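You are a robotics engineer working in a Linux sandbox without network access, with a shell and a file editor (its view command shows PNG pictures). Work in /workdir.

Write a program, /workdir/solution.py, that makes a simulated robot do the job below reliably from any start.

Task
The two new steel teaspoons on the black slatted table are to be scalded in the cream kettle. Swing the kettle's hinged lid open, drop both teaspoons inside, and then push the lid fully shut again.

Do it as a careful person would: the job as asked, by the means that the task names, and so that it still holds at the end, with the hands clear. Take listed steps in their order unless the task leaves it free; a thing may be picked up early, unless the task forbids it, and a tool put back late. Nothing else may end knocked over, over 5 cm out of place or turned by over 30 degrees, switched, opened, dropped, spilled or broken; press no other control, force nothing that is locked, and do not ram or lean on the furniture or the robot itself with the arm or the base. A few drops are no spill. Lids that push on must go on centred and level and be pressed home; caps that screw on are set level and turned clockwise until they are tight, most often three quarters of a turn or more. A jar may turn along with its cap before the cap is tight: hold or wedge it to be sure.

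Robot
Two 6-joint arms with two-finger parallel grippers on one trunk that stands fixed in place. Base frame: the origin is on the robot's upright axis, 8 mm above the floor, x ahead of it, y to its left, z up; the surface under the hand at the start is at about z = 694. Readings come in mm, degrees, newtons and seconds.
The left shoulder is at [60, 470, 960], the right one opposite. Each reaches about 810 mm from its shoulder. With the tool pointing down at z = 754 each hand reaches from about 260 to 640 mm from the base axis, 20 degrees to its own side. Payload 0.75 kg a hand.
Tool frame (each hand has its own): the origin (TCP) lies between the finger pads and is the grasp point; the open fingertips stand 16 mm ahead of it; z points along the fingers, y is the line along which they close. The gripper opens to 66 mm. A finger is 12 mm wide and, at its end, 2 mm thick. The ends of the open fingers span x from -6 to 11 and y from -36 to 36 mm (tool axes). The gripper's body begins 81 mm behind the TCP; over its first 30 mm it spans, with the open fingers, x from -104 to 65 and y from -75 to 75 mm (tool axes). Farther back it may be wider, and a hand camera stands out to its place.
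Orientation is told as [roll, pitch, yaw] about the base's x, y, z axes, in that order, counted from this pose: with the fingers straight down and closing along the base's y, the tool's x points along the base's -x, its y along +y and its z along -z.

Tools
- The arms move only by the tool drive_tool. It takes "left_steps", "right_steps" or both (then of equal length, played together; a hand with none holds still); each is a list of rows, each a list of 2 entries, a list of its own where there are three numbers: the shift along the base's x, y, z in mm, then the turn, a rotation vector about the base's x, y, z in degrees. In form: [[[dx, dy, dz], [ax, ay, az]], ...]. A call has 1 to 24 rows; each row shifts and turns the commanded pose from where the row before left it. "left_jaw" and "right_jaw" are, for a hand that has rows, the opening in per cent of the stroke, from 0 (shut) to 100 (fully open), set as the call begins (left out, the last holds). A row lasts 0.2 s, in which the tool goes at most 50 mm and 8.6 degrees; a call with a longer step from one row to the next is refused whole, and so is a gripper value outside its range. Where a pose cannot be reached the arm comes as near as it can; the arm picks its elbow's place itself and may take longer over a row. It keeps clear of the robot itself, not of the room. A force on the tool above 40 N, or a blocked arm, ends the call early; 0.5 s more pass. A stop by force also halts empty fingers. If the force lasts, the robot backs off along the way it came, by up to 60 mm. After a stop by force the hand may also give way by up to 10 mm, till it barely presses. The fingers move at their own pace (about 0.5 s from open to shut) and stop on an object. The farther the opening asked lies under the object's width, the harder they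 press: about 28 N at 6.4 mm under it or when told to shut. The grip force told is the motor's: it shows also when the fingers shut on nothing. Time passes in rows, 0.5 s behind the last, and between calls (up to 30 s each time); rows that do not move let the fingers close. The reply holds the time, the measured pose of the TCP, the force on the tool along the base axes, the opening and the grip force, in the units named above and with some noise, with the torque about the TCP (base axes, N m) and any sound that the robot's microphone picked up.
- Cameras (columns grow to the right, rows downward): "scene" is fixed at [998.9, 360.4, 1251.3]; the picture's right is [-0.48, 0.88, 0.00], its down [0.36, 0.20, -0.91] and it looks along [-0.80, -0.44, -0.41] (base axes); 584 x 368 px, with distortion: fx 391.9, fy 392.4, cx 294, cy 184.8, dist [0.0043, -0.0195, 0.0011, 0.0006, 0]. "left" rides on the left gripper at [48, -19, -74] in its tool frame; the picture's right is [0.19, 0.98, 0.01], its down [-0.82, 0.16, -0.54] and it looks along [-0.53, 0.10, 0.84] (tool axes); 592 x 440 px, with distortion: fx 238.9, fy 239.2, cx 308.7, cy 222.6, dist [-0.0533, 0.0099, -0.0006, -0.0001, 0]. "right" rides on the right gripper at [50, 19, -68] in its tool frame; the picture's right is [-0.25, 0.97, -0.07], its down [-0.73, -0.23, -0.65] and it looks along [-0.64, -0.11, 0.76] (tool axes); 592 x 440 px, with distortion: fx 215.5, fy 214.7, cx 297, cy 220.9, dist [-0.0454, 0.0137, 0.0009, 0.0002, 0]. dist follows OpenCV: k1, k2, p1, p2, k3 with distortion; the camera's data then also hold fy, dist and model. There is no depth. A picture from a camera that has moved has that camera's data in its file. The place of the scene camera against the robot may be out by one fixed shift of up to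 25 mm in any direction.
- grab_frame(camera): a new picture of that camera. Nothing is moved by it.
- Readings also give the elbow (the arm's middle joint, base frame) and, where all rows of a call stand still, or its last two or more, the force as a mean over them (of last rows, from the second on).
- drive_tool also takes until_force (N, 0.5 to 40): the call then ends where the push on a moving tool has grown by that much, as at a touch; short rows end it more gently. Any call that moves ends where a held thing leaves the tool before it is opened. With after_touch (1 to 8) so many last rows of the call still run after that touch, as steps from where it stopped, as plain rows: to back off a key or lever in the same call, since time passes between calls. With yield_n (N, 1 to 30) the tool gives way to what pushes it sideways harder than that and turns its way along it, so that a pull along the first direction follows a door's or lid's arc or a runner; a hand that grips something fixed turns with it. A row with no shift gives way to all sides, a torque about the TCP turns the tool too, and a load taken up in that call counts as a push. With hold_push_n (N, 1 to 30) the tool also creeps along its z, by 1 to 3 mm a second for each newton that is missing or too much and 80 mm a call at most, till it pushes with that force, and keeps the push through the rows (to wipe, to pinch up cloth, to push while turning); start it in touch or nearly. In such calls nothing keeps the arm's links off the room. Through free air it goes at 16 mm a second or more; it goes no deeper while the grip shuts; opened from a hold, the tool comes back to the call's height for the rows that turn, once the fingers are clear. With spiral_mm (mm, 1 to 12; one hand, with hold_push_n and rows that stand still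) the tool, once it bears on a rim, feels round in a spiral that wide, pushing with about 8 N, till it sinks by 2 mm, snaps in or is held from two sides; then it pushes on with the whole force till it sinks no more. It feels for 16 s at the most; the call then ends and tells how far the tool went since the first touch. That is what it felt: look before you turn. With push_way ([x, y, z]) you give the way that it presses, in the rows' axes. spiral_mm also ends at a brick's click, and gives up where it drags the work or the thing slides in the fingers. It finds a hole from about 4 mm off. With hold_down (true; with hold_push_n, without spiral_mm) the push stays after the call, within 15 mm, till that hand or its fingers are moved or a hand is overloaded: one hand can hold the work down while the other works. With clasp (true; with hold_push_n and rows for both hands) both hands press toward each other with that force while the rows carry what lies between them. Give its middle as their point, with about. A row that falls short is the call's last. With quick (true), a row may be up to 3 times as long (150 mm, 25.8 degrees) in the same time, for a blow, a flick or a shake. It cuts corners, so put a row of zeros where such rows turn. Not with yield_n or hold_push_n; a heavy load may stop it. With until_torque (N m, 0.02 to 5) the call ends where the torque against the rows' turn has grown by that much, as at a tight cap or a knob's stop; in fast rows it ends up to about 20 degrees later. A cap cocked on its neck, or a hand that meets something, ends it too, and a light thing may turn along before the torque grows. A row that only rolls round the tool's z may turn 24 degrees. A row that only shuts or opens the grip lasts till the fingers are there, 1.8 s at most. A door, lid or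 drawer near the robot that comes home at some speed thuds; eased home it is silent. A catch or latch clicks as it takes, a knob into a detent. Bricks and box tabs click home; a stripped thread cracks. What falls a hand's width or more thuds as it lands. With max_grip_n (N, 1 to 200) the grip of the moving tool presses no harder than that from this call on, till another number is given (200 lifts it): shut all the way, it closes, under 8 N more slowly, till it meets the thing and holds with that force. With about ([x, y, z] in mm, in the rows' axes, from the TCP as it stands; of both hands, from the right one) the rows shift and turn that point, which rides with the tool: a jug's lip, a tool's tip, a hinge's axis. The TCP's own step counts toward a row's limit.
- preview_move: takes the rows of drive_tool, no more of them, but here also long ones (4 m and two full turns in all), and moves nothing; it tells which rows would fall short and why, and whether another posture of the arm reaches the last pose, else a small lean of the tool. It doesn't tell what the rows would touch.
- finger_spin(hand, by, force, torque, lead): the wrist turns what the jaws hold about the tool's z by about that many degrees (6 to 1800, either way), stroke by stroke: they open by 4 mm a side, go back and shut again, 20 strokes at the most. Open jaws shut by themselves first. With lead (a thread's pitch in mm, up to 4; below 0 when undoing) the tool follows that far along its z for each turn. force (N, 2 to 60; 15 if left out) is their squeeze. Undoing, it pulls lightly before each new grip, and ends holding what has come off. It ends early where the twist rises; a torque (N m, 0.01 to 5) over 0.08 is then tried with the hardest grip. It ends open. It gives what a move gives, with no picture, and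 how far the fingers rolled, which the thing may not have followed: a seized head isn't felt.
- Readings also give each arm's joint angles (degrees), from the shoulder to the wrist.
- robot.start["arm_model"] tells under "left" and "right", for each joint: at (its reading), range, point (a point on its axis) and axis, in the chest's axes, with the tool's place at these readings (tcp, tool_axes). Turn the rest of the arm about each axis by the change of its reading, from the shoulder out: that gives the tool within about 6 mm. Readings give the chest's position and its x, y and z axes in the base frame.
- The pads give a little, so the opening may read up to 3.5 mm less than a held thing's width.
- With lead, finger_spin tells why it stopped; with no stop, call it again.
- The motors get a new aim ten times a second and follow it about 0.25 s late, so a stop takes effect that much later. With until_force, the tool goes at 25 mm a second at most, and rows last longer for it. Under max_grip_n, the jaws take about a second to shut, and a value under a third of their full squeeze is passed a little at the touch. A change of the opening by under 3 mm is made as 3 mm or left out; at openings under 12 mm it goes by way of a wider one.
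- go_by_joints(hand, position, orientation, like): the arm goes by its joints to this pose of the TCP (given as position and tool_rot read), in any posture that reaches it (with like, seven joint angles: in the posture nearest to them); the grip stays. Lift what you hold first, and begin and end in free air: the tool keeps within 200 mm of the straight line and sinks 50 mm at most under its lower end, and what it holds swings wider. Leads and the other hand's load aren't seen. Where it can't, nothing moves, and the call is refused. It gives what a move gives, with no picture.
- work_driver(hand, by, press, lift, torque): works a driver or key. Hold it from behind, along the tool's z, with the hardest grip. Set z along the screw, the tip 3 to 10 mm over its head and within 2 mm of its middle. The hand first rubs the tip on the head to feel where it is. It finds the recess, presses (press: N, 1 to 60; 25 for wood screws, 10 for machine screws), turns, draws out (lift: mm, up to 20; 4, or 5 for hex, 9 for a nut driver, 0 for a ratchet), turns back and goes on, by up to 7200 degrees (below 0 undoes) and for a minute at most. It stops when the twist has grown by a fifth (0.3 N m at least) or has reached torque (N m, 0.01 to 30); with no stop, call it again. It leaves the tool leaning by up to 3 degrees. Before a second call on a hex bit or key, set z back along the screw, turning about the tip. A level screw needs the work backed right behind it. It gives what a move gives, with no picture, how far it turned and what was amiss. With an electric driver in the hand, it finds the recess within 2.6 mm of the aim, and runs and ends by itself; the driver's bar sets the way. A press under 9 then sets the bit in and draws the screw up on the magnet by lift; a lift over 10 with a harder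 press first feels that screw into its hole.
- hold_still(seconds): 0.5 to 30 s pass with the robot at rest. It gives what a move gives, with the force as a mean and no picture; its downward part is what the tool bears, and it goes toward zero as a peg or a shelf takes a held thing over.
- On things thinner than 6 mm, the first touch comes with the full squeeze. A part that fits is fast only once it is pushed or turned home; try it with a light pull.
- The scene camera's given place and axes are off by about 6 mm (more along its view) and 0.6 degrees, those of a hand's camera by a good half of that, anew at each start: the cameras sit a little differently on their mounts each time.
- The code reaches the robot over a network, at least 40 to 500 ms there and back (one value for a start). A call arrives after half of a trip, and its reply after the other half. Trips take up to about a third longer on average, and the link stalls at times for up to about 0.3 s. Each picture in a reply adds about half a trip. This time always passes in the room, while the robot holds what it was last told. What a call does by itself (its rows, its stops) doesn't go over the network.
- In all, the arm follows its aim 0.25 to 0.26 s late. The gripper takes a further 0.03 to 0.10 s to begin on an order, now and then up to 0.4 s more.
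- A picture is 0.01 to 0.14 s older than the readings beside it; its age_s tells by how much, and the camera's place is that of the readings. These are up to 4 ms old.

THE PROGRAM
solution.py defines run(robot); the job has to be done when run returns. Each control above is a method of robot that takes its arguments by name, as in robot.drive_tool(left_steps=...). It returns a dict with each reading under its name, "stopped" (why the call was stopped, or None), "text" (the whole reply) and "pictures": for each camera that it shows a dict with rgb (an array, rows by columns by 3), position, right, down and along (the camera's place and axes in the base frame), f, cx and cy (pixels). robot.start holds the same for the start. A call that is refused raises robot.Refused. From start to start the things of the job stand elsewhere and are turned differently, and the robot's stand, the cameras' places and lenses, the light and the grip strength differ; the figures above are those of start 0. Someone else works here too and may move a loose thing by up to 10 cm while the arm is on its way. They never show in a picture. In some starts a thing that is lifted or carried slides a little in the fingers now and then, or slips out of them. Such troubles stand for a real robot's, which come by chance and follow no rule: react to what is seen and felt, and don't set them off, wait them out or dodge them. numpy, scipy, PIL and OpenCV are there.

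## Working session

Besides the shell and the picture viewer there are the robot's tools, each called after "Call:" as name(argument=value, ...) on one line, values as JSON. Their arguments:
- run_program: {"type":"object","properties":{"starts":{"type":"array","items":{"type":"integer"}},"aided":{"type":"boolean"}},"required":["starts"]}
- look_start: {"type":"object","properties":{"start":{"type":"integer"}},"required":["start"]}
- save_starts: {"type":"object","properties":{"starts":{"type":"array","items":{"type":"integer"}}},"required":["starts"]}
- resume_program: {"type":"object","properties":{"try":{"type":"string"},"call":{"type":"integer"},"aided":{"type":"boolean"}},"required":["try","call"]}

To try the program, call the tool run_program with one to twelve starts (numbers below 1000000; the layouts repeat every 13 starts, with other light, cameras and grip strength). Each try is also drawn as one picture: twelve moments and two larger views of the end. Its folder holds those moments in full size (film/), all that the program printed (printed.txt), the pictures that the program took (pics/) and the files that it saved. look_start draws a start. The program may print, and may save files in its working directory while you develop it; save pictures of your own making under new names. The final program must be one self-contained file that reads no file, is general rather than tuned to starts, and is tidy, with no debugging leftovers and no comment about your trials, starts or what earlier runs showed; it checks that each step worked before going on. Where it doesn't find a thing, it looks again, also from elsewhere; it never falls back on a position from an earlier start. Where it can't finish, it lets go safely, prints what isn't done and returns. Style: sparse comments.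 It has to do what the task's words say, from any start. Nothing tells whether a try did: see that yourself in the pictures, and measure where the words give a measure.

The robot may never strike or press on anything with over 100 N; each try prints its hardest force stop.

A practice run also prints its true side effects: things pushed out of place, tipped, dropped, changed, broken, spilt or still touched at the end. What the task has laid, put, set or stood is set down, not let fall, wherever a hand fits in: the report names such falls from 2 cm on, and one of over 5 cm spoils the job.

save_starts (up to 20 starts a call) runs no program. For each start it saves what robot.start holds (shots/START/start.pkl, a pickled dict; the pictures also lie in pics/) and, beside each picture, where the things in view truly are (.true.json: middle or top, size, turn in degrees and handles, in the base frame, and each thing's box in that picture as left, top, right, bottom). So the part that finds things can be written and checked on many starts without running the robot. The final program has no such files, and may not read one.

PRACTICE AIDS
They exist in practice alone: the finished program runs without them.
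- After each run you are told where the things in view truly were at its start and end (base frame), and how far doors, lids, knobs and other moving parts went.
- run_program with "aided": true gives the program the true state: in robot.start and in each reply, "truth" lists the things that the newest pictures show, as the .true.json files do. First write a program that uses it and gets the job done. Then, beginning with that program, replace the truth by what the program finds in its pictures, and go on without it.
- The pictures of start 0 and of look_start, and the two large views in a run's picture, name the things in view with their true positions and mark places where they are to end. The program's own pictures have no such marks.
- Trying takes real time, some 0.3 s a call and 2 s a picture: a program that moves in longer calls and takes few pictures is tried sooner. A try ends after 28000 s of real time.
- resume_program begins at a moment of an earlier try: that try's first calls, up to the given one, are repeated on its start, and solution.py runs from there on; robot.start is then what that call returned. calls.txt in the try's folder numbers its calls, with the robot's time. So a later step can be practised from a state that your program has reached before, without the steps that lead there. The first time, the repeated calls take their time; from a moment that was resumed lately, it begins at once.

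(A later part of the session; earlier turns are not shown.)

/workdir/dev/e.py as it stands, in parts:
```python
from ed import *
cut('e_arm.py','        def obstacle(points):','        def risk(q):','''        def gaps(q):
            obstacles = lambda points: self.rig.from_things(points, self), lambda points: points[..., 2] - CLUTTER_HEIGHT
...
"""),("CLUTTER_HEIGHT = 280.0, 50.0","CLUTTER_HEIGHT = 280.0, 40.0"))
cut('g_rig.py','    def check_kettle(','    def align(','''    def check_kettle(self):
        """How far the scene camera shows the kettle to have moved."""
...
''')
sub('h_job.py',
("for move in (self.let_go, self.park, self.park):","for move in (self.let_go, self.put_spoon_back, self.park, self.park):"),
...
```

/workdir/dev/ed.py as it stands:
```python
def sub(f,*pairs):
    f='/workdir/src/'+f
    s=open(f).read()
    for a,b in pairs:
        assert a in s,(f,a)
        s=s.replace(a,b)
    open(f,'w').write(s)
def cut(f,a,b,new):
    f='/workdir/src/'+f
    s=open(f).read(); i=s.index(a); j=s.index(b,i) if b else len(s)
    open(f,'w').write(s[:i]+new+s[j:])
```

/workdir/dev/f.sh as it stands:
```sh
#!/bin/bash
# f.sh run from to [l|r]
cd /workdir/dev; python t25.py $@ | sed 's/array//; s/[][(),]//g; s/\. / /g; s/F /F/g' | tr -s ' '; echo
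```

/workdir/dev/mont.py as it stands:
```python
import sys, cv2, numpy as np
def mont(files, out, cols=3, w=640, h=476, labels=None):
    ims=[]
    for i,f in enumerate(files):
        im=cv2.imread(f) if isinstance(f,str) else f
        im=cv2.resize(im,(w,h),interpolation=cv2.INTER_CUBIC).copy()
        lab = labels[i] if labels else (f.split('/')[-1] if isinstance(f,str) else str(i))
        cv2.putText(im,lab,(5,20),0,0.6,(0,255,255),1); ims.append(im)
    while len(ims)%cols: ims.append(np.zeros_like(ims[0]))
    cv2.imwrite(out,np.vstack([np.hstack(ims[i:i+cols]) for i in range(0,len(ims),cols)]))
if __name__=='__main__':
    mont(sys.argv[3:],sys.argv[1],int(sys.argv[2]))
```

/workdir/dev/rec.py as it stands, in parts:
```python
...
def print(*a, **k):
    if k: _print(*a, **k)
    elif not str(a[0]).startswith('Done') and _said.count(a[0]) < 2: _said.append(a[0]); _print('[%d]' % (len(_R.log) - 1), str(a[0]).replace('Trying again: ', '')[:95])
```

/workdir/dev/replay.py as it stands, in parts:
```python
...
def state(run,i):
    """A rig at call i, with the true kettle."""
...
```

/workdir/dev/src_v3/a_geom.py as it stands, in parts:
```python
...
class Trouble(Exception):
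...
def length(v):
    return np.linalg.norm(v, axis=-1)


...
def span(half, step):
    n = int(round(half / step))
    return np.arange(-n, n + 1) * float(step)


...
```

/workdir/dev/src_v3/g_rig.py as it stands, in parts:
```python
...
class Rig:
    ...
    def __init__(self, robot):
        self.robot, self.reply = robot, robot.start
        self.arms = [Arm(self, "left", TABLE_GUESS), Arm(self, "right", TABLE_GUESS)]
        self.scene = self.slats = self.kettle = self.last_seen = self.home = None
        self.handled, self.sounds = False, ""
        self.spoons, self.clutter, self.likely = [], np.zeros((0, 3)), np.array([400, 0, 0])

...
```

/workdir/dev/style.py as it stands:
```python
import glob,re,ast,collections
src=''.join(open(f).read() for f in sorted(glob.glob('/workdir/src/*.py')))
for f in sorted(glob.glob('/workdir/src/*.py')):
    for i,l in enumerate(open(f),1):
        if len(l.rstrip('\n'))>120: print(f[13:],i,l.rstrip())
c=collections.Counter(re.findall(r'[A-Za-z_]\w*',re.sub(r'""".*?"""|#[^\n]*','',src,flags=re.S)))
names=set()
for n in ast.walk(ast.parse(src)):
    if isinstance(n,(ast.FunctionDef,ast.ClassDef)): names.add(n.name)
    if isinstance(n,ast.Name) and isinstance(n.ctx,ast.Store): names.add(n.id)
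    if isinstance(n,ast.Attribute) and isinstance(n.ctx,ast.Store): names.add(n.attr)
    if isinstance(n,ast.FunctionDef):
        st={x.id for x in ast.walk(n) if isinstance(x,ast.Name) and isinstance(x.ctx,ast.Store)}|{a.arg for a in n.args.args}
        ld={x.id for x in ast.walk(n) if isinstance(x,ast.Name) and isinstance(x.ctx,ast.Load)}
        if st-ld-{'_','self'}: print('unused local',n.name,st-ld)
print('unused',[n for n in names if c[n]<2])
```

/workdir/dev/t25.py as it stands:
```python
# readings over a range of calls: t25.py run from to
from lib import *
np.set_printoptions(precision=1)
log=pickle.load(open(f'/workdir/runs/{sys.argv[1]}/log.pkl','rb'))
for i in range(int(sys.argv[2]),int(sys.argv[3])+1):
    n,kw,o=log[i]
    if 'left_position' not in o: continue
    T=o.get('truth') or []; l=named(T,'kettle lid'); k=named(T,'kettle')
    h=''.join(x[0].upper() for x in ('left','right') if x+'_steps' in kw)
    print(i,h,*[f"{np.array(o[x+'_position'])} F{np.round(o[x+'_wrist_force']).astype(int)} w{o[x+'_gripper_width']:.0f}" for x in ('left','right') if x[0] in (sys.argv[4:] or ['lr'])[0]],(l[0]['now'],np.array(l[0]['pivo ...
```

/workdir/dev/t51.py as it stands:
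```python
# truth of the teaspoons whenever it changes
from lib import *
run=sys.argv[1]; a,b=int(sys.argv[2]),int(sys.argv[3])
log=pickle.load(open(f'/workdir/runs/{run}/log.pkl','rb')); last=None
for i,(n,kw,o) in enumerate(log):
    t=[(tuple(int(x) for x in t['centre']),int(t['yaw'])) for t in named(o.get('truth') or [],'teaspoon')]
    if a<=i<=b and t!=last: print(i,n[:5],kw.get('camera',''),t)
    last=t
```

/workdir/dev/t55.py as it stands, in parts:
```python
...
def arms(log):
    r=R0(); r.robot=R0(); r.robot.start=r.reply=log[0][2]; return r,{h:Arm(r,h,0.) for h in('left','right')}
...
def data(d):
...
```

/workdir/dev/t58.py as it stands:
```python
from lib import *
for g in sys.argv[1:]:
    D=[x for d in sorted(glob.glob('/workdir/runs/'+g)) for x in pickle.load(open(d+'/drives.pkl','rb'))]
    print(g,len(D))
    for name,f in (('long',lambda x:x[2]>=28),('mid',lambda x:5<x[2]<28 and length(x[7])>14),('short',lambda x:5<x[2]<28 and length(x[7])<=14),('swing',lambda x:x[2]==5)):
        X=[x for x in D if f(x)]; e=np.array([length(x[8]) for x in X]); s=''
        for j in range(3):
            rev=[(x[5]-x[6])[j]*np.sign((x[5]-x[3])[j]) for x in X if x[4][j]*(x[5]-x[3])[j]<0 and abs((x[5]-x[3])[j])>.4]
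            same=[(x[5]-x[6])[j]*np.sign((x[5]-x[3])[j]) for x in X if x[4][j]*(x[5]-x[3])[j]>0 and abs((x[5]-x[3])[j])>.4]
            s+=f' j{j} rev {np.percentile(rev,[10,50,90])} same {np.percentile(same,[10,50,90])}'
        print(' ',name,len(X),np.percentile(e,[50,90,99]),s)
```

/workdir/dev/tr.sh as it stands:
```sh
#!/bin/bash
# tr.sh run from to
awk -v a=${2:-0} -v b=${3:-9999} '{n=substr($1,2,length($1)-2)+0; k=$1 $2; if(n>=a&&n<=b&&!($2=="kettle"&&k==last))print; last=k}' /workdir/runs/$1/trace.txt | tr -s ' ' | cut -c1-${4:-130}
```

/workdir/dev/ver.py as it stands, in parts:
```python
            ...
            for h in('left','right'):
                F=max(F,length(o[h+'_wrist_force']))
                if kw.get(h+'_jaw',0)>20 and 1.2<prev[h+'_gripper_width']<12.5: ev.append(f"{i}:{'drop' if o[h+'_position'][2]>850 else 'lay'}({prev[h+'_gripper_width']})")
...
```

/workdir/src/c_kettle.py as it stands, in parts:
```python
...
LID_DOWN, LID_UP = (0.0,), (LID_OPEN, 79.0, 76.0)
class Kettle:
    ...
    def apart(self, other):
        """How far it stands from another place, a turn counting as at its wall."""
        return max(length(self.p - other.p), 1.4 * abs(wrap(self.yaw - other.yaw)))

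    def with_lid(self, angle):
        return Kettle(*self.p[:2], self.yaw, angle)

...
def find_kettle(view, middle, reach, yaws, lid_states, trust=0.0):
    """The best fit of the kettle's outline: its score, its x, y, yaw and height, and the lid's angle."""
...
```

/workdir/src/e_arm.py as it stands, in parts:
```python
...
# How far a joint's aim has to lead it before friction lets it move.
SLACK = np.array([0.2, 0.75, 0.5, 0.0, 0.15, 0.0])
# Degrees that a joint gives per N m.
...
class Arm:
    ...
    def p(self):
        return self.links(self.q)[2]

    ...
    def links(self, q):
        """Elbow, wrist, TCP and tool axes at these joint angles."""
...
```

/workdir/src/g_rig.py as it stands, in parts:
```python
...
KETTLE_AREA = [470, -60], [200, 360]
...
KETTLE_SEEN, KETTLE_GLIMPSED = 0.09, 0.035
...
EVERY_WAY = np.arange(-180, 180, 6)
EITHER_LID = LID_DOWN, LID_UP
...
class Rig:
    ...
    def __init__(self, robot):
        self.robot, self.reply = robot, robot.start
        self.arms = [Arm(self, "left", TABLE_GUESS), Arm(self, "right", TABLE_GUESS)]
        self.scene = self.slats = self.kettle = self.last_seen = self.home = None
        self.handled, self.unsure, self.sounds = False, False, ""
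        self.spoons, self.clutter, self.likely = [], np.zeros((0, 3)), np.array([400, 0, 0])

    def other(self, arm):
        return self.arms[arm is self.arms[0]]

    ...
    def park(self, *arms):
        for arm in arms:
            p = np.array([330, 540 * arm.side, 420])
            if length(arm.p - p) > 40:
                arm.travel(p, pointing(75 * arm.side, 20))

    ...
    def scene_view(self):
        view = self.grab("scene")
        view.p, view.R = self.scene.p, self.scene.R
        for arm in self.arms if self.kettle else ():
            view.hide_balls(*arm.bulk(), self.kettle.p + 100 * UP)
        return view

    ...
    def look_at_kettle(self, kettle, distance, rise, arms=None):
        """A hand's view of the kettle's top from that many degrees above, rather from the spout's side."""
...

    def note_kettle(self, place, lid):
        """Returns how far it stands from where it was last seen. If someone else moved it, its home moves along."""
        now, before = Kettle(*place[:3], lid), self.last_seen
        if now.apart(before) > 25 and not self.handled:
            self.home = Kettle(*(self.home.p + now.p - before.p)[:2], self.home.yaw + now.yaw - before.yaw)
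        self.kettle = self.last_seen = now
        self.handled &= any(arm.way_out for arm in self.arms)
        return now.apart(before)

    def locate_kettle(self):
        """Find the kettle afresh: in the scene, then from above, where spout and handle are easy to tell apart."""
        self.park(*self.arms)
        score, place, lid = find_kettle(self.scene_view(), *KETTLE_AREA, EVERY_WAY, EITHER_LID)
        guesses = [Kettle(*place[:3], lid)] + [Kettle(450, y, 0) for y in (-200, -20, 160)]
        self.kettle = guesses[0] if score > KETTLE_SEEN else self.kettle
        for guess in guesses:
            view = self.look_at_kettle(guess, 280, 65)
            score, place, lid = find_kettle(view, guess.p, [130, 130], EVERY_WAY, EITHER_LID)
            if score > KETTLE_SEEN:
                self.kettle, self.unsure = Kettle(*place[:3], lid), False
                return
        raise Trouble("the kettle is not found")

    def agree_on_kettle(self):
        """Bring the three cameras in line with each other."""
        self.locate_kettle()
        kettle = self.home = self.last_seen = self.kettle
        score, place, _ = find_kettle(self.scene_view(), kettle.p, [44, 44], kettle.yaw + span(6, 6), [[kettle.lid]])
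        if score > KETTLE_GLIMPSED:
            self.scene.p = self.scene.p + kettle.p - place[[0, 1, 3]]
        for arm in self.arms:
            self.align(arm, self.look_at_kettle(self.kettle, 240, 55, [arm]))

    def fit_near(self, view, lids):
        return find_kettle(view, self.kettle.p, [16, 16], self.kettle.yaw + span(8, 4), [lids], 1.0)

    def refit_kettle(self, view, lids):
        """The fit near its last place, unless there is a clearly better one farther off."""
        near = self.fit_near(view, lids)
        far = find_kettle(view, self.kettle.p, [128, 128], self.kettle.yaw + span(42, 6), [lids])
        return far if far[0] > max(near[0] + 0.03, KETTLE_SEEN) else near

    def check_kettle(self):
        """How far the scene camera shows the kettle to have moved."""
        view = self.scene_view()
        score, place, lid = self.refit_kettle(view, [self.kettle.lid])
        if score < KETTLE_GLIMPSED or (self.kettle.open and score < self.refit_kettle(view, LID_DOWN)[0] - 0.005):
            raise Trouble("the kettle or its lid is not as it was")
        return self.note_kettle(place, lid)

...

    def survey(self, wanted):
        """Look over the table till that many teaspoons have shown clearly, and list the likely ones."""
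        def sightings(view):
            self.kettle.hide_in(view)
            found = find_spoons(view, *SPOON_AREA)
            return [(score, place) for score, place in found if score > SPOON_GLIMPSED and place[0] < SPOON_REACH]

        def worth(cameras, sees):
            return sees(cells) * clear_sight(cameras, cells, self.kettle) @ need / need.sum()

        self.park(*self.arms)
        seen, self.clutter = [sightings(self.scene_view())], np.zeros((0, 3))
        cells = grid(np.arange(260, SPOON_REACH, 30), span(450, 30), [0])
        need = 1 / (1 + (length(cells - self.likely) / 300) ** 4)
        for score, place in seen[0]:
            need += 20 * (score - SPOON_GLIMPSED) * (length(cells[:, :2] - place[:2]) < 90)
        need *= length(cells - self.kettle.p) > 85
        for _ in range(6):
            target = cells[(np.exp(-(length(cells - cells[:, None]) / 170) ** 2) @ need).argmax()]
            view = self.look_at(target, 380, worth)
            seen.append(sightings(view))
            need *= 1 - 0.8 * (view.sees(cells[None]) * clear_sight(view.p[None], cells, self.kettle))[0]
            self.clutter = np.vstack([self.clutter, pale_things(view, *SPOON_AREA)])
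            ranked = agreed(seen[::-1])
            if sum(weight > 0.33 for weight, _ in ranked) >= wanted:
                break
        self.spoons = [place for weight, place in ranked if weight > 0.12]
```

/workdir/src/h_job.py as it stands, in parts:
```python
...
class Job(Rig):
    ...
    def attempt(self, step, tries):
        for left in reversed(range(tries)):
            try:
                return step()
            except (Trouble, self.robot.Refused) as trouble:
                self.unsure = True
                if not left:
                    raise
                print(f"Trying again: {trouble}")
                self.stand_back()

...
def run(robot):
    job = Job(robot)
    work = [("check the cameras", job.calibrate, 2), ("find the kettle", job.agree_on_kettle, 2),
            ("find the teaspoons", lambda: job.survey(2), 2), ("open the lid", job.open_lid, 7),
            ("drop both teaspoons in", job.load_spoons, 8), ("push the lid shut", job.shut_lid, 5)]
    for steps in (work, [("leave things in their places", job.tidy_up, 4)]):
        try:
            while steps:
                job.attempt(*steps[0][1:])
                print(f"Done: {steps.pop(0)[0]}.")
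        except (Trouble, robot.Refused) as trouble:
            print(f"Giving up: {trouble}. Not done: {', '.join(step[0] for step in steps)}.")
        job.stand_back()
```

```bash
cd /workdir/dev && python - <<'EOF'
from ed import *
cut('g_rig.py','    def note_kettle(','    def survey(','''    def locate_kettle(self):
        """Find the kettle and the state of its lid. Returns its x, y and height as the scene camera has them, or None.

        Only a hand's view from above tells spout and handle surely apart.
        """
        self.park(*self.arms)
        scene = self.scene_view()
        score, place, lid = find_kettle(scene, *KETTLE_AREA, EVERY_WAY, EITHER_LID)
        guesses = [Kettle(*place[:3], lid)] + [Kettle(450, y, 0) for y in (-200, -20, 160)]
        self.kettle = guesses[0] if score > KETTLE_SEEN else self.kettle
        for guess in guesses:
            view = self.look_at_kettle(guess, 280, 55)
            near = [find_kettle(view, guess.p, [130, 130], EVERY_WAY, [lids]) for lids in EITHER_LID]
            far = [find_kettle(scene, place, [44, 44], place[2:3], [[lid]]) for _, place, lid in near]
            states = [Kettle(*place[:3], lid) for _, place, lid in near]
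            scores = np.array([[fit[0] for fit in fits] for fits in (near, far)])
            if scores[0].max() > KETTLE_SEEN:
                break
        else:
            raise Trouble("the kettle is not found")
        totals = scores.sum(0)
        if np.ptp(totals) < 0.035:
            self.kettle = states[1]
            view = self.look_at_kettle(self.kettle, 280, 30)
            totals += [fit_near(view, state, [state.lid])[0] for state in states]
        self.kettle, (score, place, _) = states[totals.argmax()], far[totals.argmax()]
        return place[[0, 1, 3]] if score > KETTLE_GLIMPSED else None

    def agree_on_kettle(self):
        """Bring the three cameras in line with each other."""
        in_scene = self.locate_kettle()
        if in_scene is None:
            raise Trouble("the scene camera does not show the kettle")
        self.scene.p = self.scene.p + self.kettle.p - in_scene
        self.home = self.last_seen = self.kettle
        for arm in self.arms:
            self.align(arm, self.look_at_kettle(self.kettle, 240, 55, [arm]))

    def note_kettle(self, place):
        """Returns how far it stands from where it was last seen. If someone else moved it, its home moves along."""
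        self.kettle = self.kettle.at(place)
        shift, self.last_seen = self.kettle.p - self.last_seen.p, self.kettle
        if length(shift) > 25 and not self.handled:
            self.home = self.home.at(self.home.p + shift)
        self.handled &= any(arm.way_out for arm in self.arms)
        return length(shift)

    def check_lid(self):
        """Whether the lid stands open."""
        in_scene = self.locate_kettle()
        if in_scene is None or length((in_scene - self.kettle.p)[:2]) > 30:
            raise Trouble("the kettle has moved")
        self.note_kettle(in_scene)
        return self.kettle.open

    def check_kettle(self):
        """How far the scene camera shows the kettle to have moved."""
        view = self.scene_view()
        score, place, _ = refit(view, self.kettle, [self.kettle.lid])
        if score < KETTLE_GLIMPSED or (self.kettle.open and score < refit(view, self.kettle, LID_DOWN)[0] - 0.005):
            raise Trouble("the kettle or its lid is not as it was")
        return self.note_kettle(place)

    def align(self, arm, view):
        """Shift an arm's idea of where it is till its camera has the kettle in the right place."""
        score, place, lid = fit_near(view, self.kettle, EITHER_LID[self.kettle.open])
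        weight = np.interp(score, [KETTLE_GLIMPSED, KETTLE_SEEN], [0, 1])
        arm.origin[:2] += weight * (place[:2] - self.kettle.p[:2])
        if weight > 0.5:
            self.kettle = Kettle(*self.kettle.p[:2], place[2], lid)

''')
sub('g_rig.py',('self.handled, self.unsure, self.sounds = False, False, ""','self.handled, self.sounds = False, ""'))
sub('h_job.py',('''                self.unsure = True
''',''))
sub('c_kettle.py',('''    def with_lid(''','''    def at(self, place):
        return Kettle(*place[:2], self.yaw, self.lid)

    def with_lid('''))
open('../src/c_kettle.py','a').write('''

def fit_near(view, kettle, lids):
    return find_kettle(view, kettle.p, [16, 16], kettle.yaw + span(8, 4), [lids], 1.0)


def refit(view, kettle, lids):
    """The fit near its last place, unless there is a clearly better one farther off."""
    near = fit_near(view, kettle, lids)
    far = find_kettle(view, kettle.p, [128, 128], kettle.yaw + span(12, 6), [lids])
    return far if far[0] > max(near[0] + 0.03, KETTLE_SEEN) else near
''')
sub('e_arm.py',('SLACK = np.array([0.2, 0.75, 0.5, 0.0, 0.15, 0.0])','SLACK = np.array([0.1, 1.1, 0.4, 0.0, 0.15, 0.0])'))
EOF
python style.py; grep -n "check_lid\|park(" ../src/h_job.py
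```

```text
unused ['run']
74:        self.park(self.other(arm))
81:        self.check_lid()
109:        if self.check_lid():
121:        self.park(puller)
131:        self.park(holder)
134:        if not self.check_lid():
156:        self.park(self.other(arm))
271:        top = LID_OPEN if self.check_lid() else 0
275:        self.park(self.other(arm))
285:        if self.check_lid() or "click" not in self.sounds:
299:            self.check_lid()
```

```bash
cd /workdir/dev && python - <<'EOF'
from ed import *
sub('g_rig.py',('''240, 55, [arm]))
''','''240, 55, [arm]))
        if self.check_kettle() > 18:
            raise Trouble("the kettle has moved")
'''))
sub('h_job.py',('job.agree_on_kettle, 2','job.agree_on_kettle, 4'))
EOF
./mk.sh dev/dbg.py
```

```text
(no output)
```

Call:
run_program(starts=[52,53,54,55,56,61], aided=true)

```text
start 52: the program ran to its end; ended at 527 s after 238 calls; force stops 0; side effects: none; picture: runs/024_start52/film.png
truly, at the start (base frame, mm): kettle lid middle [456.0, -113.0, 894.0], turned to -0.0 degrees (shut 0.0, open 82.0); teaspoon middle [457.0, 121.0, 703.0], turned 3.0 degrees; kettle middle [441.0, -90.0, 793.0], turned 123.0 degrees; teaspoon middle [329.0, 269.0, 703.0], turned 35.0 degrees; kettle switch middle [509.0, -17.0, 718.0], turned to -0.0 degrees (shut 0.0, open 14.0)
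truly, at the end (base frame, mm): kettle lid middle [448.0, -117.0, 894.0], turned to -0.0 degrees (shut 0.0, open 82.0); kettle middle [436.0, -92.0, 793.0], turned 117.0 degrees; paper cup middle [473.0, -597.0, 752.0], turned -87.0 degrees
truly, parts that move: kettle lid turns from 0 (shut) to 82 (open) degrees: -0 at the start, -0 to 82 on the way, -0 at the end; kettle switch turns from 0 (shut) to 14 (open) degrees: -0 at the start, -0 to -0 on the way, 0 at the end

start 53: the program ran to its end; ended at 699 s after 332 calls; force stops 1, the hardest at 40 N; side effects: none; picture: runs/024_start53/film.png
truly, at the start (base frame, mm): kettle lid middle [367.0, -168.0, 907.0], turned to -0.0 degrees (shut 0.0, open 82.0); teaspoon middle [359.0, 71.0, 715.0], turned -68.0 degrees; kettle middle [391.0, -154.0, 806.0], turned 32.0 degrees; teaspoon middle [365.0, 280.0, 715.0], turned -1.0 degrees; kettle switch middle [462.0, -223.0, 730.0], turned to -0.0 degrees (shut 0.0, open 14.0)
truly, at the end (base frame, mm): kettle lid middle [365.0, -165.0, 907.0], turned to -0.0 degrees (shut 0.0, open 82.0); kettle middle [390.0, -152.0, 806.0], turned 28.0 degrees; paper cup middle [494.0, -580.0, 764.0], turned -51.0 degrees
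truly, parts that move: kettle lid turns from 0 (shut) to 82 (open) degrees: -0 at the start, -0 to 82 on the way, -0 at the end; kettle switch turns from 0 (shut) to 14 (open) degrees: -0 at the start, -0 to -0 on the way, 0 at the end
[91] stopped in row 4 (left hand): the force on the tool passed its limit at 40 N (the readings are 
[187] stopped in row 6 (left hand): the held thing left the tool
[205] stopped in row 6 (left hand): the held thing left the tool

start 54: the program ran to its end; ended at 550 s after 237 calls; force stops 0; side effects: none; picture: runs/024_start54/film.png
truly, at the start (base frame, mm): kettle lid middle [501.0, -285.0, 896.0], turned to -0.0 degrees (shut 0.0, open 82.0); teaspoon middle [417.0, -25.0, 704.0], turned 49.0 degrees; kettle middle [509.0, -258.0, 795.0], turned 75.0 degrees; teaspoon middle [414.0, 162.0, 704.0], turned -50.0 degrees
truly, at the end (base frame, mm): kettle lid middle [502.0, -294.0, 896.0], turned to -0.0 degrees (shut 0.0, open 82.0); kettle middle [511.0, -268.0, 795.0], turned 72.0 degrees; teaspoon middle [500.0, -312.0, 719.0], turned -13.0 degrees; paper cup middle [408.0, -734.0, 753.0], turned -71.0 degrees; burnt milk pan middle [558.0, -599.0, 746.0], turned -73.0 degrees
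truly, parts that move: kettle lid turns from 0 (shut) to 82 (open) degrees: -0 at the start, -0 to 82 on the way, -0 at the end; kettle switch turns from 0 (shut) to 14 (open) degrees: -0 at the start, -0 to -0 on the way, 0 at the end

start 55: the program ran to its end; ended at 659 s after 262 calls; force stops 0; side effects: none; picture: runs/024_start55/film.png
truly, at the start (base frame, mm): kettle lid middle [485.0, -35.0, 896.0], turned to -0.0 degrees (shut 0.0, open 82.0); teaspoon middle [382.0, 188.0, 704.0], turned -56.0 degrees; kettle middle [478.0, -62.0, 795.0], turned -104.0 degrees; teaspoon middle [306.0, 234.0, 704.0], turned -86.0 degrees; paper cup middle [571.0, -572.0, 753.0], turned -92.0 degrees
truly, at the end (base frame, mm): kettle lid middle [481.0, -38.0, 896.0], turned to -0.0 degrees (shut 0.0, open 82.0); teaspoon middle [497.0, -26.0, 718.0], turned 123.0 degrees; kettle middle [475.0, -65.0, 795.0], turned -103.0 degrees
truly, parts that move: kettle lid turns from 0 (shut) to 82 (open) degrees: -0 at the start, -0 to 82 on the way, -0 at the end; kettle switch turns from 0 (shut) to 14 (open) degrees: -0 at the start, -0 to -0 on the way, 0 at the end
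[110] stopped in row 6 (left hand): the held thing left the tool

start 56: the program ran to its end; ended at 624 s after 297 calls; force stops 0; side effects: none; picture: runs/024_start56/film.png
truly, at the start (base frame, mm): kettle lid middle [496.0, -257.0, 897.0], turned to -0.0 degrees (shut 0.0, open 82.0); teaspoon middle [365.0, 91.0, 706.0], turned -18.0 degrees; kettle middle [493.0, -229.0, 797.0], turned 97.0 degrees; teaspoon middle [452.0, 241.0, 706.0], turned 119.0 degrees
truly, at the end (base frame, mm): kettle lid middle [496.0, -262.0, 897.0], turned to -0.0 degrees (shut 0.0, open 82.0); teaspoon middle [505.0, -249.0, 725.0], turned 156.0 degrees; kettle middle [494.0, -234.0, 797.0], turned 94.0 degrees; paper cup middle [391.0, -663.0, 755.0], turned -108.0 degrees
truly, parts that move: kettle lid turns from 0 (shut) to 82 (open) degrees: -0 at the start, -0 to 82 on the way, -0 at the end; kettle switch turns from 0 (shut) to 14 (open) degrees: -0 at the start, -0 to -0 on the way, 0 at the end
[139] the fingers missed the teaspoon
[160] stopped in row 8 (left hand): the held thing left the tool

start 61: the program ran to its end; ended at 636 s after 284 calls; force stops 0; side effects: none; picture: runs/024_start61/film.png
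truly, at the start (base frame, mm): kettle lid middle [354.0, -170.0, 898.0], turned to -0.0 degrees (shut 0.0, open 82.0); teaspoon middle [399.0, 3.0, 706.0], turned 18.0 degrees; kettle middle [380.0, -179.0, 797.0], turned -18.0 degrees; teaspoon middle [376.0, 108.0, 706.0], turned -37.0 degrees
truly, at the end (base frame, mm): kettle lid middle [351.0, -173.0, 898.0], turned to -0.0 degrees (shut 0.0, open 82.0); kettle middle [378.0, -180.0, 797.0], turned -14.0 degrees; paper cup middle [408.0, -679.0, 755.0], turned -45.0 degrees
truly, parts that move: kettle lid turns from 0 (shut) to 82 (open) degrees: -0 at the start, -0 to 82 on the way, -0 at the end; kettle switch turns from 0 (shut) to 14 (open) degrees: -0 at the start, -0 to -0 on the way, 0 at the end
[116] the fingers missed the teaspoon
[174] the fingers missed the teaspoon
```

```bash
cd /workdir/dev; python ver.py '024_*'; python t58.py '024_*' | tr -s ' '; ./f.sh 024_start53 82 92 l; for r in "024_start61 106 118" "024_start61 164 176" "024_start56 130 140"; do echo == $r; python t51.py $r; ./tr.sh $r 110 | grep -E "pick|settle"; done
```

```text
024_start52 tilt 1 F 26 in 2 last outside 172 of 239 143:thud 143:drop(5.7) 173:thud 173:drop(6.1) 202:click
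024_start53 tilt 1 F 34 in 2 last outside 263 of 333 236:thud 236:drop(5.9) 264:thud 264:drop(5.5) 296:click
024_start54 tilt 1 F 32 in 2 last outside 170 of 238 142:thud 142:drop(5.8) 171:thud 171:drop(5.8) 202:click
024_start55 tilt 2 F 24 in 2 last outside 163 of 263 141:thud 141:drop(1.9) 164:drop(5.2) 251:click
024_start56 tilt 2 F 31 in 2 last outside 224 of 298 193:thud 193:drop(5.7) 225:thud 225:drop(5.4) 254:click
024_start61 tilt 1 F 29 in 2 last outside 209 of 285 150:thud 150:drop(5.9) 210:drop(5.5) 267:click
024_* 818
 long 379 [ 8.74 17.07 31.52] j0 rev [-0.29 0.22 1.24] same [-0.29 0.18 0.97] j1 rev [-1.4 -0.57 0.91] same [-0.79 0.57 2.29] j2 rev [-0.79 0.65 2.1 ] same [-1.48 0.61 6.53]
 mid 177 [ 4.59 11.17 24.77] j0 rev [-0.26 -0.03 0.06] same [-0.21 -0. 0.12] j1 rev [-0.73 0.63 1.46] same [-0.61 -0. 0.75] j2 rev [-1.24 -0.11 0.74] same [-1.1 -0.07 0.55]
 short 206 [ 2.72 8.39 29.38] j0 rev [0.09 0.09 0.09] same [-0.1 0.14 0.24] j1 rev [-0.61 0.57 0.81] same [-0.15 0.22 1.66] j2 rev [-0.5 -0.5 -0.5] same [-0.31 0.16 0.83]
 swing 51 [3.96 6.28 7.94] j0 rev [-0.44 -0.07 0.37] same [-0.19 0.08 0.37] j1 rev [0.12 0.49 0.98] same [-0.57 -0.01 0.53] j2 rev [-0.83 -0.21 1.68] same [-0.39 0.11 0.81]
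84 L 358.9 -141.2 932.3 F-13 21 0 w45 -0.0 427 -111 907 0 
85 L 359.7 -143.6 929 F-14 22 -1 w45 -0.0 427 -111 907 0 
86 L 360.1 -143.5 929.1 F-10 13 1 w23 0.0 427 -111 907 0 
87 L 360.1 -143.5 929.1 F-10 15 -1 w23 0.1 427 -111 907 0 
88 L 360.1 -143.5 929.1 F-17 26 -6 w23 0.1 427 -111 907 0 
89 L 360.2 -143.5 929.1 F-12 21 -6 w23 0.1 427 -111 907 0 
90 L 360.2 -143.5 929.2 F-18 28 -8 w23 0.2 427 -111 907 0 
91 L 361.6 -144.2 932.7 F 8 -14 2 w22 3.1 428 -113 907 0 stopped in row 4 le
92 L 361.4 -144.4 932.9 F0 -2 0 w46 2.9 428 -113 907 0 

== 024_start61 106 118
111 drive  [((442, 49, 706), 23), ((376, 108, 706), -37)]
[109] > pick right [180. 0. -15. 0.] [386.3 6.4 19. ]
[114] settle right off [-0.1 -0.6 -0.7] F [-1.8 -5.8 2.2] w 27.7
[115] settle right off [ 0.1 -1.5 -0.4] F [ -8.4 -14.7 5.7] w 27.7
== 024_start61 164 176
167 drive  [((441, 51, 706), 21), ((366, -181, 772), 142)]
[164] > pick left [180. -10. -10. 5.] [429.1 56.2 22.5]
[170] settle left off [0.6 0.2 1.7] F [ 9.3 -13. -7.7] w 27.7
[172] settle left off [ 1.6 -0.3 0.3] F [-11.2 15.4 4.7] w 27.7
== 024_start56 130 140
132 drive  [((368, 29, 706), -25), ((452, 241, 706), 119)]
133 drive  [((370, 1, 706), -33), ((452, 241, 706), 119)]
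[130] > pick left [0. 0. 0. 0.] [363. 98.8 -18. ]
[135] settle left off [ 0.3 -1. -0.4] F [ 10.8 -14. -9.5] w 28.1
[138] settle left off [ 0.7 -0.7 -0.9] F [-7.6 8.8 -0.5] w 28.1
```

```bash
cd /workdir/dev && ./f.sh 024_start61 163 176 l;  ./tr.sh 024_start61 164 164 200; ./tr.sh 024_start55 166 230 140 | grep -E "spoons|survey"; python - <<'EOF'
from lib import *
for d in sorted(glob.glob('/workdir/runs/024_*')):
    for x in pickle.load(open(d+'/drives.pkl','rb')):
        if 5<x[2]<28 and length(x[8])>15: print(d[-7:],x[0],x[1],'move',x[7].round(),'err',x[8].round(),'dq',(x[6]-x[5]).round(1),'want',(x[5]-x[3]).round(1))
EOF
```

```text
163 L 449 65.3 790.2 F-8 9 4 w66 81.9 407 -188 898 0 
165 L 450.1 63.9 790.3 F-3 2 3 w28 81.9 407 -188 898 0 
166 L 417.4 45.4 745.9 F3 -2 4 w28 81.9 407 -188 898 0 
167 L 412.7 51.1 717.3 F-7 9 5 w28 81.9 407 -188 898 0 
168 L 416.1 48.6 720.6 F4 -6 -6 w28 81.9 407 -188 898 0 
169 L 418.2 46.1 731 F3 -5 -9 w28 81.9 407 -188 898 0 
170 L 420.7 44.3 739 F 9 -13 -8 w28 81.9 407 -188 898 0 
171 L 421.8 43.5 725.4 F-9 10 5 w28 81.9 407 -188 898 0 
172 L 421.8 43.9 719.6 F-11 15 5 w28 81.9 407 -188 898 0 
173 L 420.6 44.2 714.5 F-12 15 7 w28 81.9 407 -188 898 0 
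174 L 420.4 46.5 714.6 F-11 15 11 w21 81.9 407 -188 898 0 
175 L 420.6 43.9 715.1 F-4 5 6 w28 81.9 407 -188 898 0 
176 L 421.9 43.3 784.1 F4 -4 -8 w28 81.9 407 -188 898 0 

[164] learn left [-0.1 0. 0.2 1.8 0.2 1. ] [-0.3 -0. 0. ] [ 13. -2.2 698.3] res [ 0.1 0.1 -0.1] 0.0
[164] spoons left ((0.83 [429.1 56.2 22.5]) (0.45 [439.3 10.1 160.5]) (0.33 [274.6 -2. -87.2]) (0.32 [269.2 -53.7 -82.8])) [([442.0, 49.0], 23.0), ([366.0, -181.0], 142.0)]
[164] > pick left [180. -10. -10. 5.] [429.1 56.2 22.5]
[176] spoons scene ((0.70 [ 609.3 -334.8 -112.5]) (0.54 [ 626.7 -329.6 72. ]) (0.37 [292.2 345.9 281.8]) (0.34 [ 532.1 -400.5 170.8])) [([49
[180] spoons right ((0.63 [ 520.2 -391.5 -166.5]) (0.58 [ 499.5 -282.2 -0.5]) (0.56 [ 495.2 -227.2 0.5]) (0.52 [ 499.6 -172.9 -166.2])) [([4
[185] spoons left ((0.69 [611.4 88.7 13.5]) (0.57 [585.1 250.9 11.2]) (0.56 [ 572.3 138.7 -179.2]) (0.50 [576.5 301.2 4.8])) []
[190] spoons right ((0.53 [ 602.3 -209.8 -171.8]) (0.52 [ 503.9 -279.2 -0.5]) (0.46 [ 442.5 -173.9 0.2]) (0.44 [ 515.9 -335.2 -165.8])) []
[194] spoons left ((0.65 [576.5 309.7 179.5]) (0.54 [566.5 363.3 180.2]) (0.51 [ 683.8 321. -180.2]) (0.47 [431.4 395.8 -0.5])) []
[197] spoons right ((0.55 [ 664.5 -427.9 182. ]) (0.42 [ 626.5 -212.6 -166.2]) (0.35 [ 559.3 -266. -119.2]) (0.35 [ 530.7 -333.5 10.2])) []
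[200] spoons left ((0.61 [542.5 355.8 186. ]) (0.60 [ 559. 297.9 -167. ]) (0.58 [554.8 244.2 188.8]) (0.55 [541.3 248.9 179.2])) []
[200] survey ([ 559. 297.9 -167. ] [ 609.3 -334.8 -112.5] [611.4 88.7 13.5] [542.5 355.8 186. ] [ 520.2 -391.5 -166.5])
[202] spoons left ((0.71 [ 728.5 457.9 -157.5]) (0.68 [ 723.1 393.9 -156.2]) (0.67 [ 747.8 365.5 -159.2]) (0.54 [ 765.6 441.3 -158.2])) []
[205] spoons left ((0.67 [ 839.2 369.3 -163.5]) (0.58 [749.9 420.4 19. ]) (0.57 [ 792.8 520.9 -157.5]) (0.54 [ 711.7 379.5 -161.2])) []
[209] spoons right ((0.58 [ 720.5 -364.3 -93.2]) (0.47 [ 589. -382. -117.]) (0.40 [ 465.8 -277.9 -10.2]) (0.36 [ 656.9 -271.7 -167. ])) []
[213] spoons left ((0.58 [605.6 136.3 183.5]) (0.31 [687.6 96.3 177.5]) (0.25 [700.5 41.5 168.8]) (0.24 [ 728.7 2.2 -178.8])) []
[216] spoons left ((0.73 [ 728. 448.4 -164.2]) (0.60 [ 747.5 363.3 -159. ]) (0.55 [ 543.1 355.4 -173. ]) (0.54 [ 715. 388.8 -156.8])) []
[219] spoons left ((0.69 [ 837.7 376.7 -164.2]) (0.58 [ 714. 379.9 -162.2]) (0.57 [754.1 422. 19. ]) (0.52 [ 728.5 434.5 -176.5])) []
[223] spoons right ((0.57 [ 518.7 -392.1 -166.5]) (0.55 [ 527.2 -442.6 -164.2]) (0.54 [ 516.1 -444.2 -1.8]) (0.39 [ 629.4 -425.9 181.8])) []
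start52 138 left move [-6. 10. -4.] err [  2.   0. -26.] dq [ 0.2  2.3  0.  -0.5 -0.1  0.6] want [-0.2 -3.1  8.7  6.5 -1.3 -8.7]
start53 230 left move [-6.  5.  7.] err [  2.  -1. -26.] dq [ 0.2  2.1  0.  -0.4 -0.5  0.4] want [-0.4 -2.2  4.1  3.   0.5 -3.8]
start53 260 left move [-4. 10. -2.] err [  1.   1. -29.] dq [0.  2.4 0.2 0.  0.3 0. ] want [ 0.1 -2.5  4.4  0.9 -0.8 -2.2]
start53 299 left move [-3. -2. 50.] err [ 5. -7. 32.] dq [-0.  -0.7 -3.3  1.5  0.4 -1.3] want [ -0.4  -3.9  -3.2  14.4   2.9 -15.9]
start54 105 left move [-0.  0. 55.] err [  1.   5. -31.] dq [ 0.2  1.9  0.5 -1.1  0.7  0.3] want [-0.  -3.5 -3.9 -9.3  4.8 10.9]
start54 166 left move [-4.  6.  8.] err [  0.  -2. -31.] dq [-0.1  3.  -1.1 -0.6  0.1  0.6] want [ 0.  -3.   4.4  3.9 -0.4 -4.7]
start54 205 right move [-3.  1. 50.] err [ 4.  3. 20.] dq [ 0.1 -1.4 -1.2  0.6  0.1 -0.5] want [  0.4  -6.   -3.3 -11.4   3.2  14.6]
start55 83 left move [-0.  0. 55.] err [  5.   7. -20.] dq [ 0.6  1.6  0.2  0.8 -0.1  0.4] want [ 0.  -3.3 -4.9  3.9  6.5 -6.4]
start55 135 left move [-4.  4. 10.] err [  1.  -1. -21.] dq [-0.   2.1 -0.4  0.3  0.1 -0.4] want [ 0.  -2.2  3.4 -3.  -0.5  3.5]
start55 160 left move [-8.  8.  7.] err [  1.  -2. -20.] dq [-0.1  2.1 -0.4  0.2 -0.  -0.1] want [ 0.2 -2.2  5.1 -4.6  1.6  6.1]
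start56 49 right move [ 2. -1. 13.] err [ -3.   1. -16.] dq [ 0.3  1.8 -0.  -0.1  0.   0.2] want [-0.3 -1.7  0.5  0.1 -0.3  0. ]
start56 108 left move [-0.  0. 55.] err [ -1.  -1. -16.] dq [-0.1  1.6 -0.6 -0.2  0.6 -0. ] want [-0.  -3.1 -4.9 -4.3  7.6  5. ]
start56 188 left move [-11.   6.   5.] err [  1.  -1. -31.] dq [-0.1  2.7 -0.4 -1.1 -0.2  1.2] want [ -0.8  -4.6  10.6 -24.   -2.5  24.7]
start56 218 left move [-6. 11. -1.] err [  1.  -1. -29.] dq [-0.2  2.3  0.1 -1.2 -0.7  1.3] want [  0.6  -3.5   9.7 -27.1   0.5  28.1]
start56 257 right move [-3.  1. 50.] err [ 4.  3. 20.] dq [ 0.1 -1.5 -1.   0.7 -0.  -0.7] want [  0.3  -5.8  -3.2 -10.6   3.3  13.6]
start61 55 left move [ 1.  1. 13.] err [ -1.   1. -19.] dq [-0.1  1.7  0.1  0.2 -0.  -0.2] want [ 0.1 -1.6  1.   0.4 -0.8 -0.8]
start61 167 left move [ 2. -1. -9.] err [ -7.   7. -20.] dq [-0.1  1.8  0.5 -0.1 -0.2  0.1] want [ 0.2  0.6  0.9  0.1 -3.  -0.4]
start61 168 left move [ 7. -7. 20.] err [ -4.   4. -17.] dq [-0.1  1.8 -0.1  0.3 -0.2 -0.2] want [ 0.1 -1.8 -0.5  0.1  0.2 -0.1]
start61 192 left move [ 1. -2. -8.] err [ -5.   6. -21.] dq [-0.1  2.3 -0.2  0.2 -0.2 -0.2] want [ 0.   0.6  0.8  0.1 -2.6 -0.8]
start61 193 left move [ 5. -6. 21.] err [ -6.   7. -21.] dq [-0.   2.   0.3  0.1 -0.2 -0.3] want [ 0.1 -2.3  0.2 -0.2  0.2  0.2]
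start61 203 left move [-6.  4. -0.] err [  0.  -4. -17.] dq [-0.1  2.1 -1.3 -1.   0.1  1.3] want [  0.1  -2.    5.8   9.7  -1.5 -10.4]
```

```bash
cd /workdir/dev && cat > t59.py <<'EOF'
from t55 import *
rows=[]
for d in sorted(glob.glob('/workdir/runs/02[34]_*')):
    DR={x[0]:x for x in pickle.load(open(d+'/drives.pkl','rb'))}
    log=pickle.load(open(d+'/log.pkl','rb'))
    for h,D in data(d).items():
        for i,q0,q,cs,t0,t in D:
            if i in DR and 5<DR[i][2]<28 and not (48<length(DR[i][7])<56): rows.append((cs[-1]-cs[0],t0,q-q0,DR[i][4],DR[i][10],t))
dc,t0,dq,l0,reach,t1=map(np.array,zip(*rows)); print(len(dc))
dead=lambda x,S:np.sign(x)*np.maximum(abs(x)-S,0)
for j in range(6):
    m=abs(dq[:,j])<6
    for name,f,x0 in (('belief',lambda v:dead(dc[:,j]+v[0]*l0[:,j],v[1]),[1,.5]),('force',lambda v:dead(dc[:,j]-v[0]*t0[:,j]+v[2],v[1]),[.2,.5,0]),
        ('force+reach',lambda v:dead(dc[:,j]-v[0]*t0[:,j]+v[2],v[1]+v[3]*(reach-500)/1000),[.2,.5,0,0])):
        r=least_squares(lambda v:(f(v)-dq[:,j])[m],x0,loss='soft_l1',f_scale=.3)
        print(j,name,r.x,np.percentile(abs(r.fun),[50,90,97,99.5]))
    print('   |t|',np.percentile(t0[:,j],[2,10,50,90,98]))
EOF
python t59.py
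```

```text
671
0 belief [0.66 0.13] [0.06 0.19 0.27 0.4 ]
0 force [0.01 0.12 0.  ] [0.07 0.2  0.31 0.41]
0 force+reach [ 0.01  0.12  0.   -0.15] [0.07 0.2  0.3  0.38]
   |t| [-3.58 -1.76  0.    1.89  3.66]
1 belief [1.2 1.3] [0.22 0.88 1.73 2.42]
1 force [0.27 1.33 0.51] [0.27 1.05 1.41 1.72]
1 force+reach [0.28 1.34 0.49 0.89] [0.27 1.04 1.41 1.72]
   |t| [-4.58 -3.29  0.13  3.95  6.38]
2 belief [0.78 0.39] [0.21 0.72 1.13 1.53]
2 force [0.09 0.29 0.04] [0.22 0.61 1.05 1.54]
2 force+reach [ 0.09  0.28  0.05 -0.37] [0.22 0.62 1.04 1.52]
   |t| [-5.44 -3.49  0.8   4.91  6.14]
3 belief [1.   0.05] [0.17 0.57 0.93 1.3 ]
3 force [-0.03  0.05  0.01] [0.18 0.58 0.92 1.3 ]
3 force+reach [-0.04  0.05  0.01 -0.25] [0.17 0.57 0.91 1.29]
   |t| [-1.29 -0.73  0.01  0.66  1.04]
4 belief [0.64 0.13] [0.19 0.52 0.76 1.04]
4 force [ 0.    0.1  -0.05] [0.19 0.53 0.76 1.02]
4 force+reach [ 0.    0.1  -0.05  0.18] [0.18 0.53 0.75 1.03]
   |t| [-4.32 -2.85  0.41  3.44  4.44]
5 belief [1.   0.06] [0.23 0.67 1.07 1.55]
5 force [ 0.67  0.07 -0.01] [0.22 0.67 1.09 1.54]
5 force+reach [ 0.65  0.07 -0.01  0.06] [0.22 0.67 1.09 1.54]
   |t| [-0.1  -0.08 -0.01  0.07  0.1 ]
```

```bash
cd /workdir/dev && cat > t60.py <<'EOF'
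from t55 import *
rows=[];S=1.3;j=1
for d in sorted(glob.glob('/workdir/runs/02[34]_*')):
    DR={x[0]:x for x in pickle.load(open(d+'/drives.pkl','rb'))}
    log=pickle.load(open(d+'/log.pkl','rb')); r,A=arms(log)
    for h,D in data(d).items():
        x=y=0; prevlong=0; Fp=np.zeros(3)
        for i,q0,q,cs,t0,t in D:
            a=A[h]; J=np.degrees(a.links(q0+1e-3*np.eye(6))[2]-a.links(q0)[2]); e,w,p,R=a.links(q0)
            if i in DR and 5<DR[i][2]<28 and not (48<length(DR[i][7])<56) and abs((q-q0)[j])<6:
                rows.append(((cs[-1]-cs[0])[j],(q-q0)[j],prevlong,x,y,t0[j],(J@Fp)[j],(cs[0]-q0)[j],length((p-a.shoulder)[:2])/1000,length((w-a.shoulder)[:2])/1000,t0[2],t0[4]))
            for s in np.diff(cs[:,j]): x=np.clip(x+s,-S,S)
            y=np.clip(y+(cs[-1]-cs[0]-q+q0)[j],-S,S); prevlong=np.abs(q-q0).max()>12; Fp=np.array(log[i][2][h+'_wrist_force'])
X=np.array(rows); dc,dq,pl=X[:,:3].T; names='play meas tq tF gap rp rw t2 t4'.split()
dead=lambda x,S:np.sign(x)*np.maximum(abs(x)-S,0)
for use in ('play','meas','play meas','tq','tF','gap','gap rp rw','tq t2 t4','tF play meas','gap rp rw tF','gap rp rw tF play meas','gap meas','gap tF'):
    I=[3+names.index(n) for n in use.split()]
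    r=least_squares(lambda v:dead(dc+X[:,I]@v[2:]+v[1],v[0])-dq,[1.,0]+[0.]*len(I),loss='soft_l1',f_scale=.3)
    print(use,r.x,'after long',np.percentile(abs(r.fun[pl>0]),[50,90,99]),'after short',np.percentile(abs(r.fun[pl==0]),[50,90,99]))
EOF
python t60.py
```

```text
play [ 1.35 -0.03  1.02] after long [0.14 0.56 0.74] after short [0.11 0.38 0.73]
meas [1.43 0.17 1.03] after long [0.23 0.75 1.43] after short [0.16 0.63 1.61]
play meas [ 1.35 -0.01  0.92  0.12] after long [0.13 0.52 0.67] after short [0.11 0.39 0.73]
tq [ 1.33  0.51 -0.27] after long [0.2  1.02 1.59] after short [0.28 1.05 1.59]
tF [ 1.33  0.48 -0.27] after long [0.21 1.02 1.65] after short [0.29 1.04 1.63]
gap [1.39 0.54 0.65] after long [0.37 0.9  1.4 ] after short [0.22 0.8  1.28]
gap rp rw [ 1.35 -0.15  0.67 -1.17  2.74] after long [0.32 1.   1.44] after short [0.22 0.76 1.32]
tq t2 t4 [ 1.33  0.38 -0.35  0.22  0.02] after long [0.2  0.72 1.19] after short [0.2  0.67 1.29]
tF play meas [ 1.35 -0.01  0.    0.92  0.12] after long [0.13 0.52 0.68] after short [0.11 0.39 0.73]
gap rp rw tF [ 1.31 -0.2   0.56 -0.82  2.35 -0.09] after long [0.35 0.73 1.25] after short [0.21 0.68 1.25]
gap rp rw tF play meas [ 1.35 -0.24  0.08 -0.42  1.05  0.    0.85  0.09] after long [0.13 0.38 0.6 ] after short [0.11 0.39 0.68]
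gap meas [1.42 0.26 0.19 0.79] after long [0.28 0.65 1.47] after short [0.16 0.6  1.4 ]
gap tF [ 1.36  0.51  0.54 -0.09] after long [0.33 0.77 1.19] after short [0.21 0.7  1.22]
```

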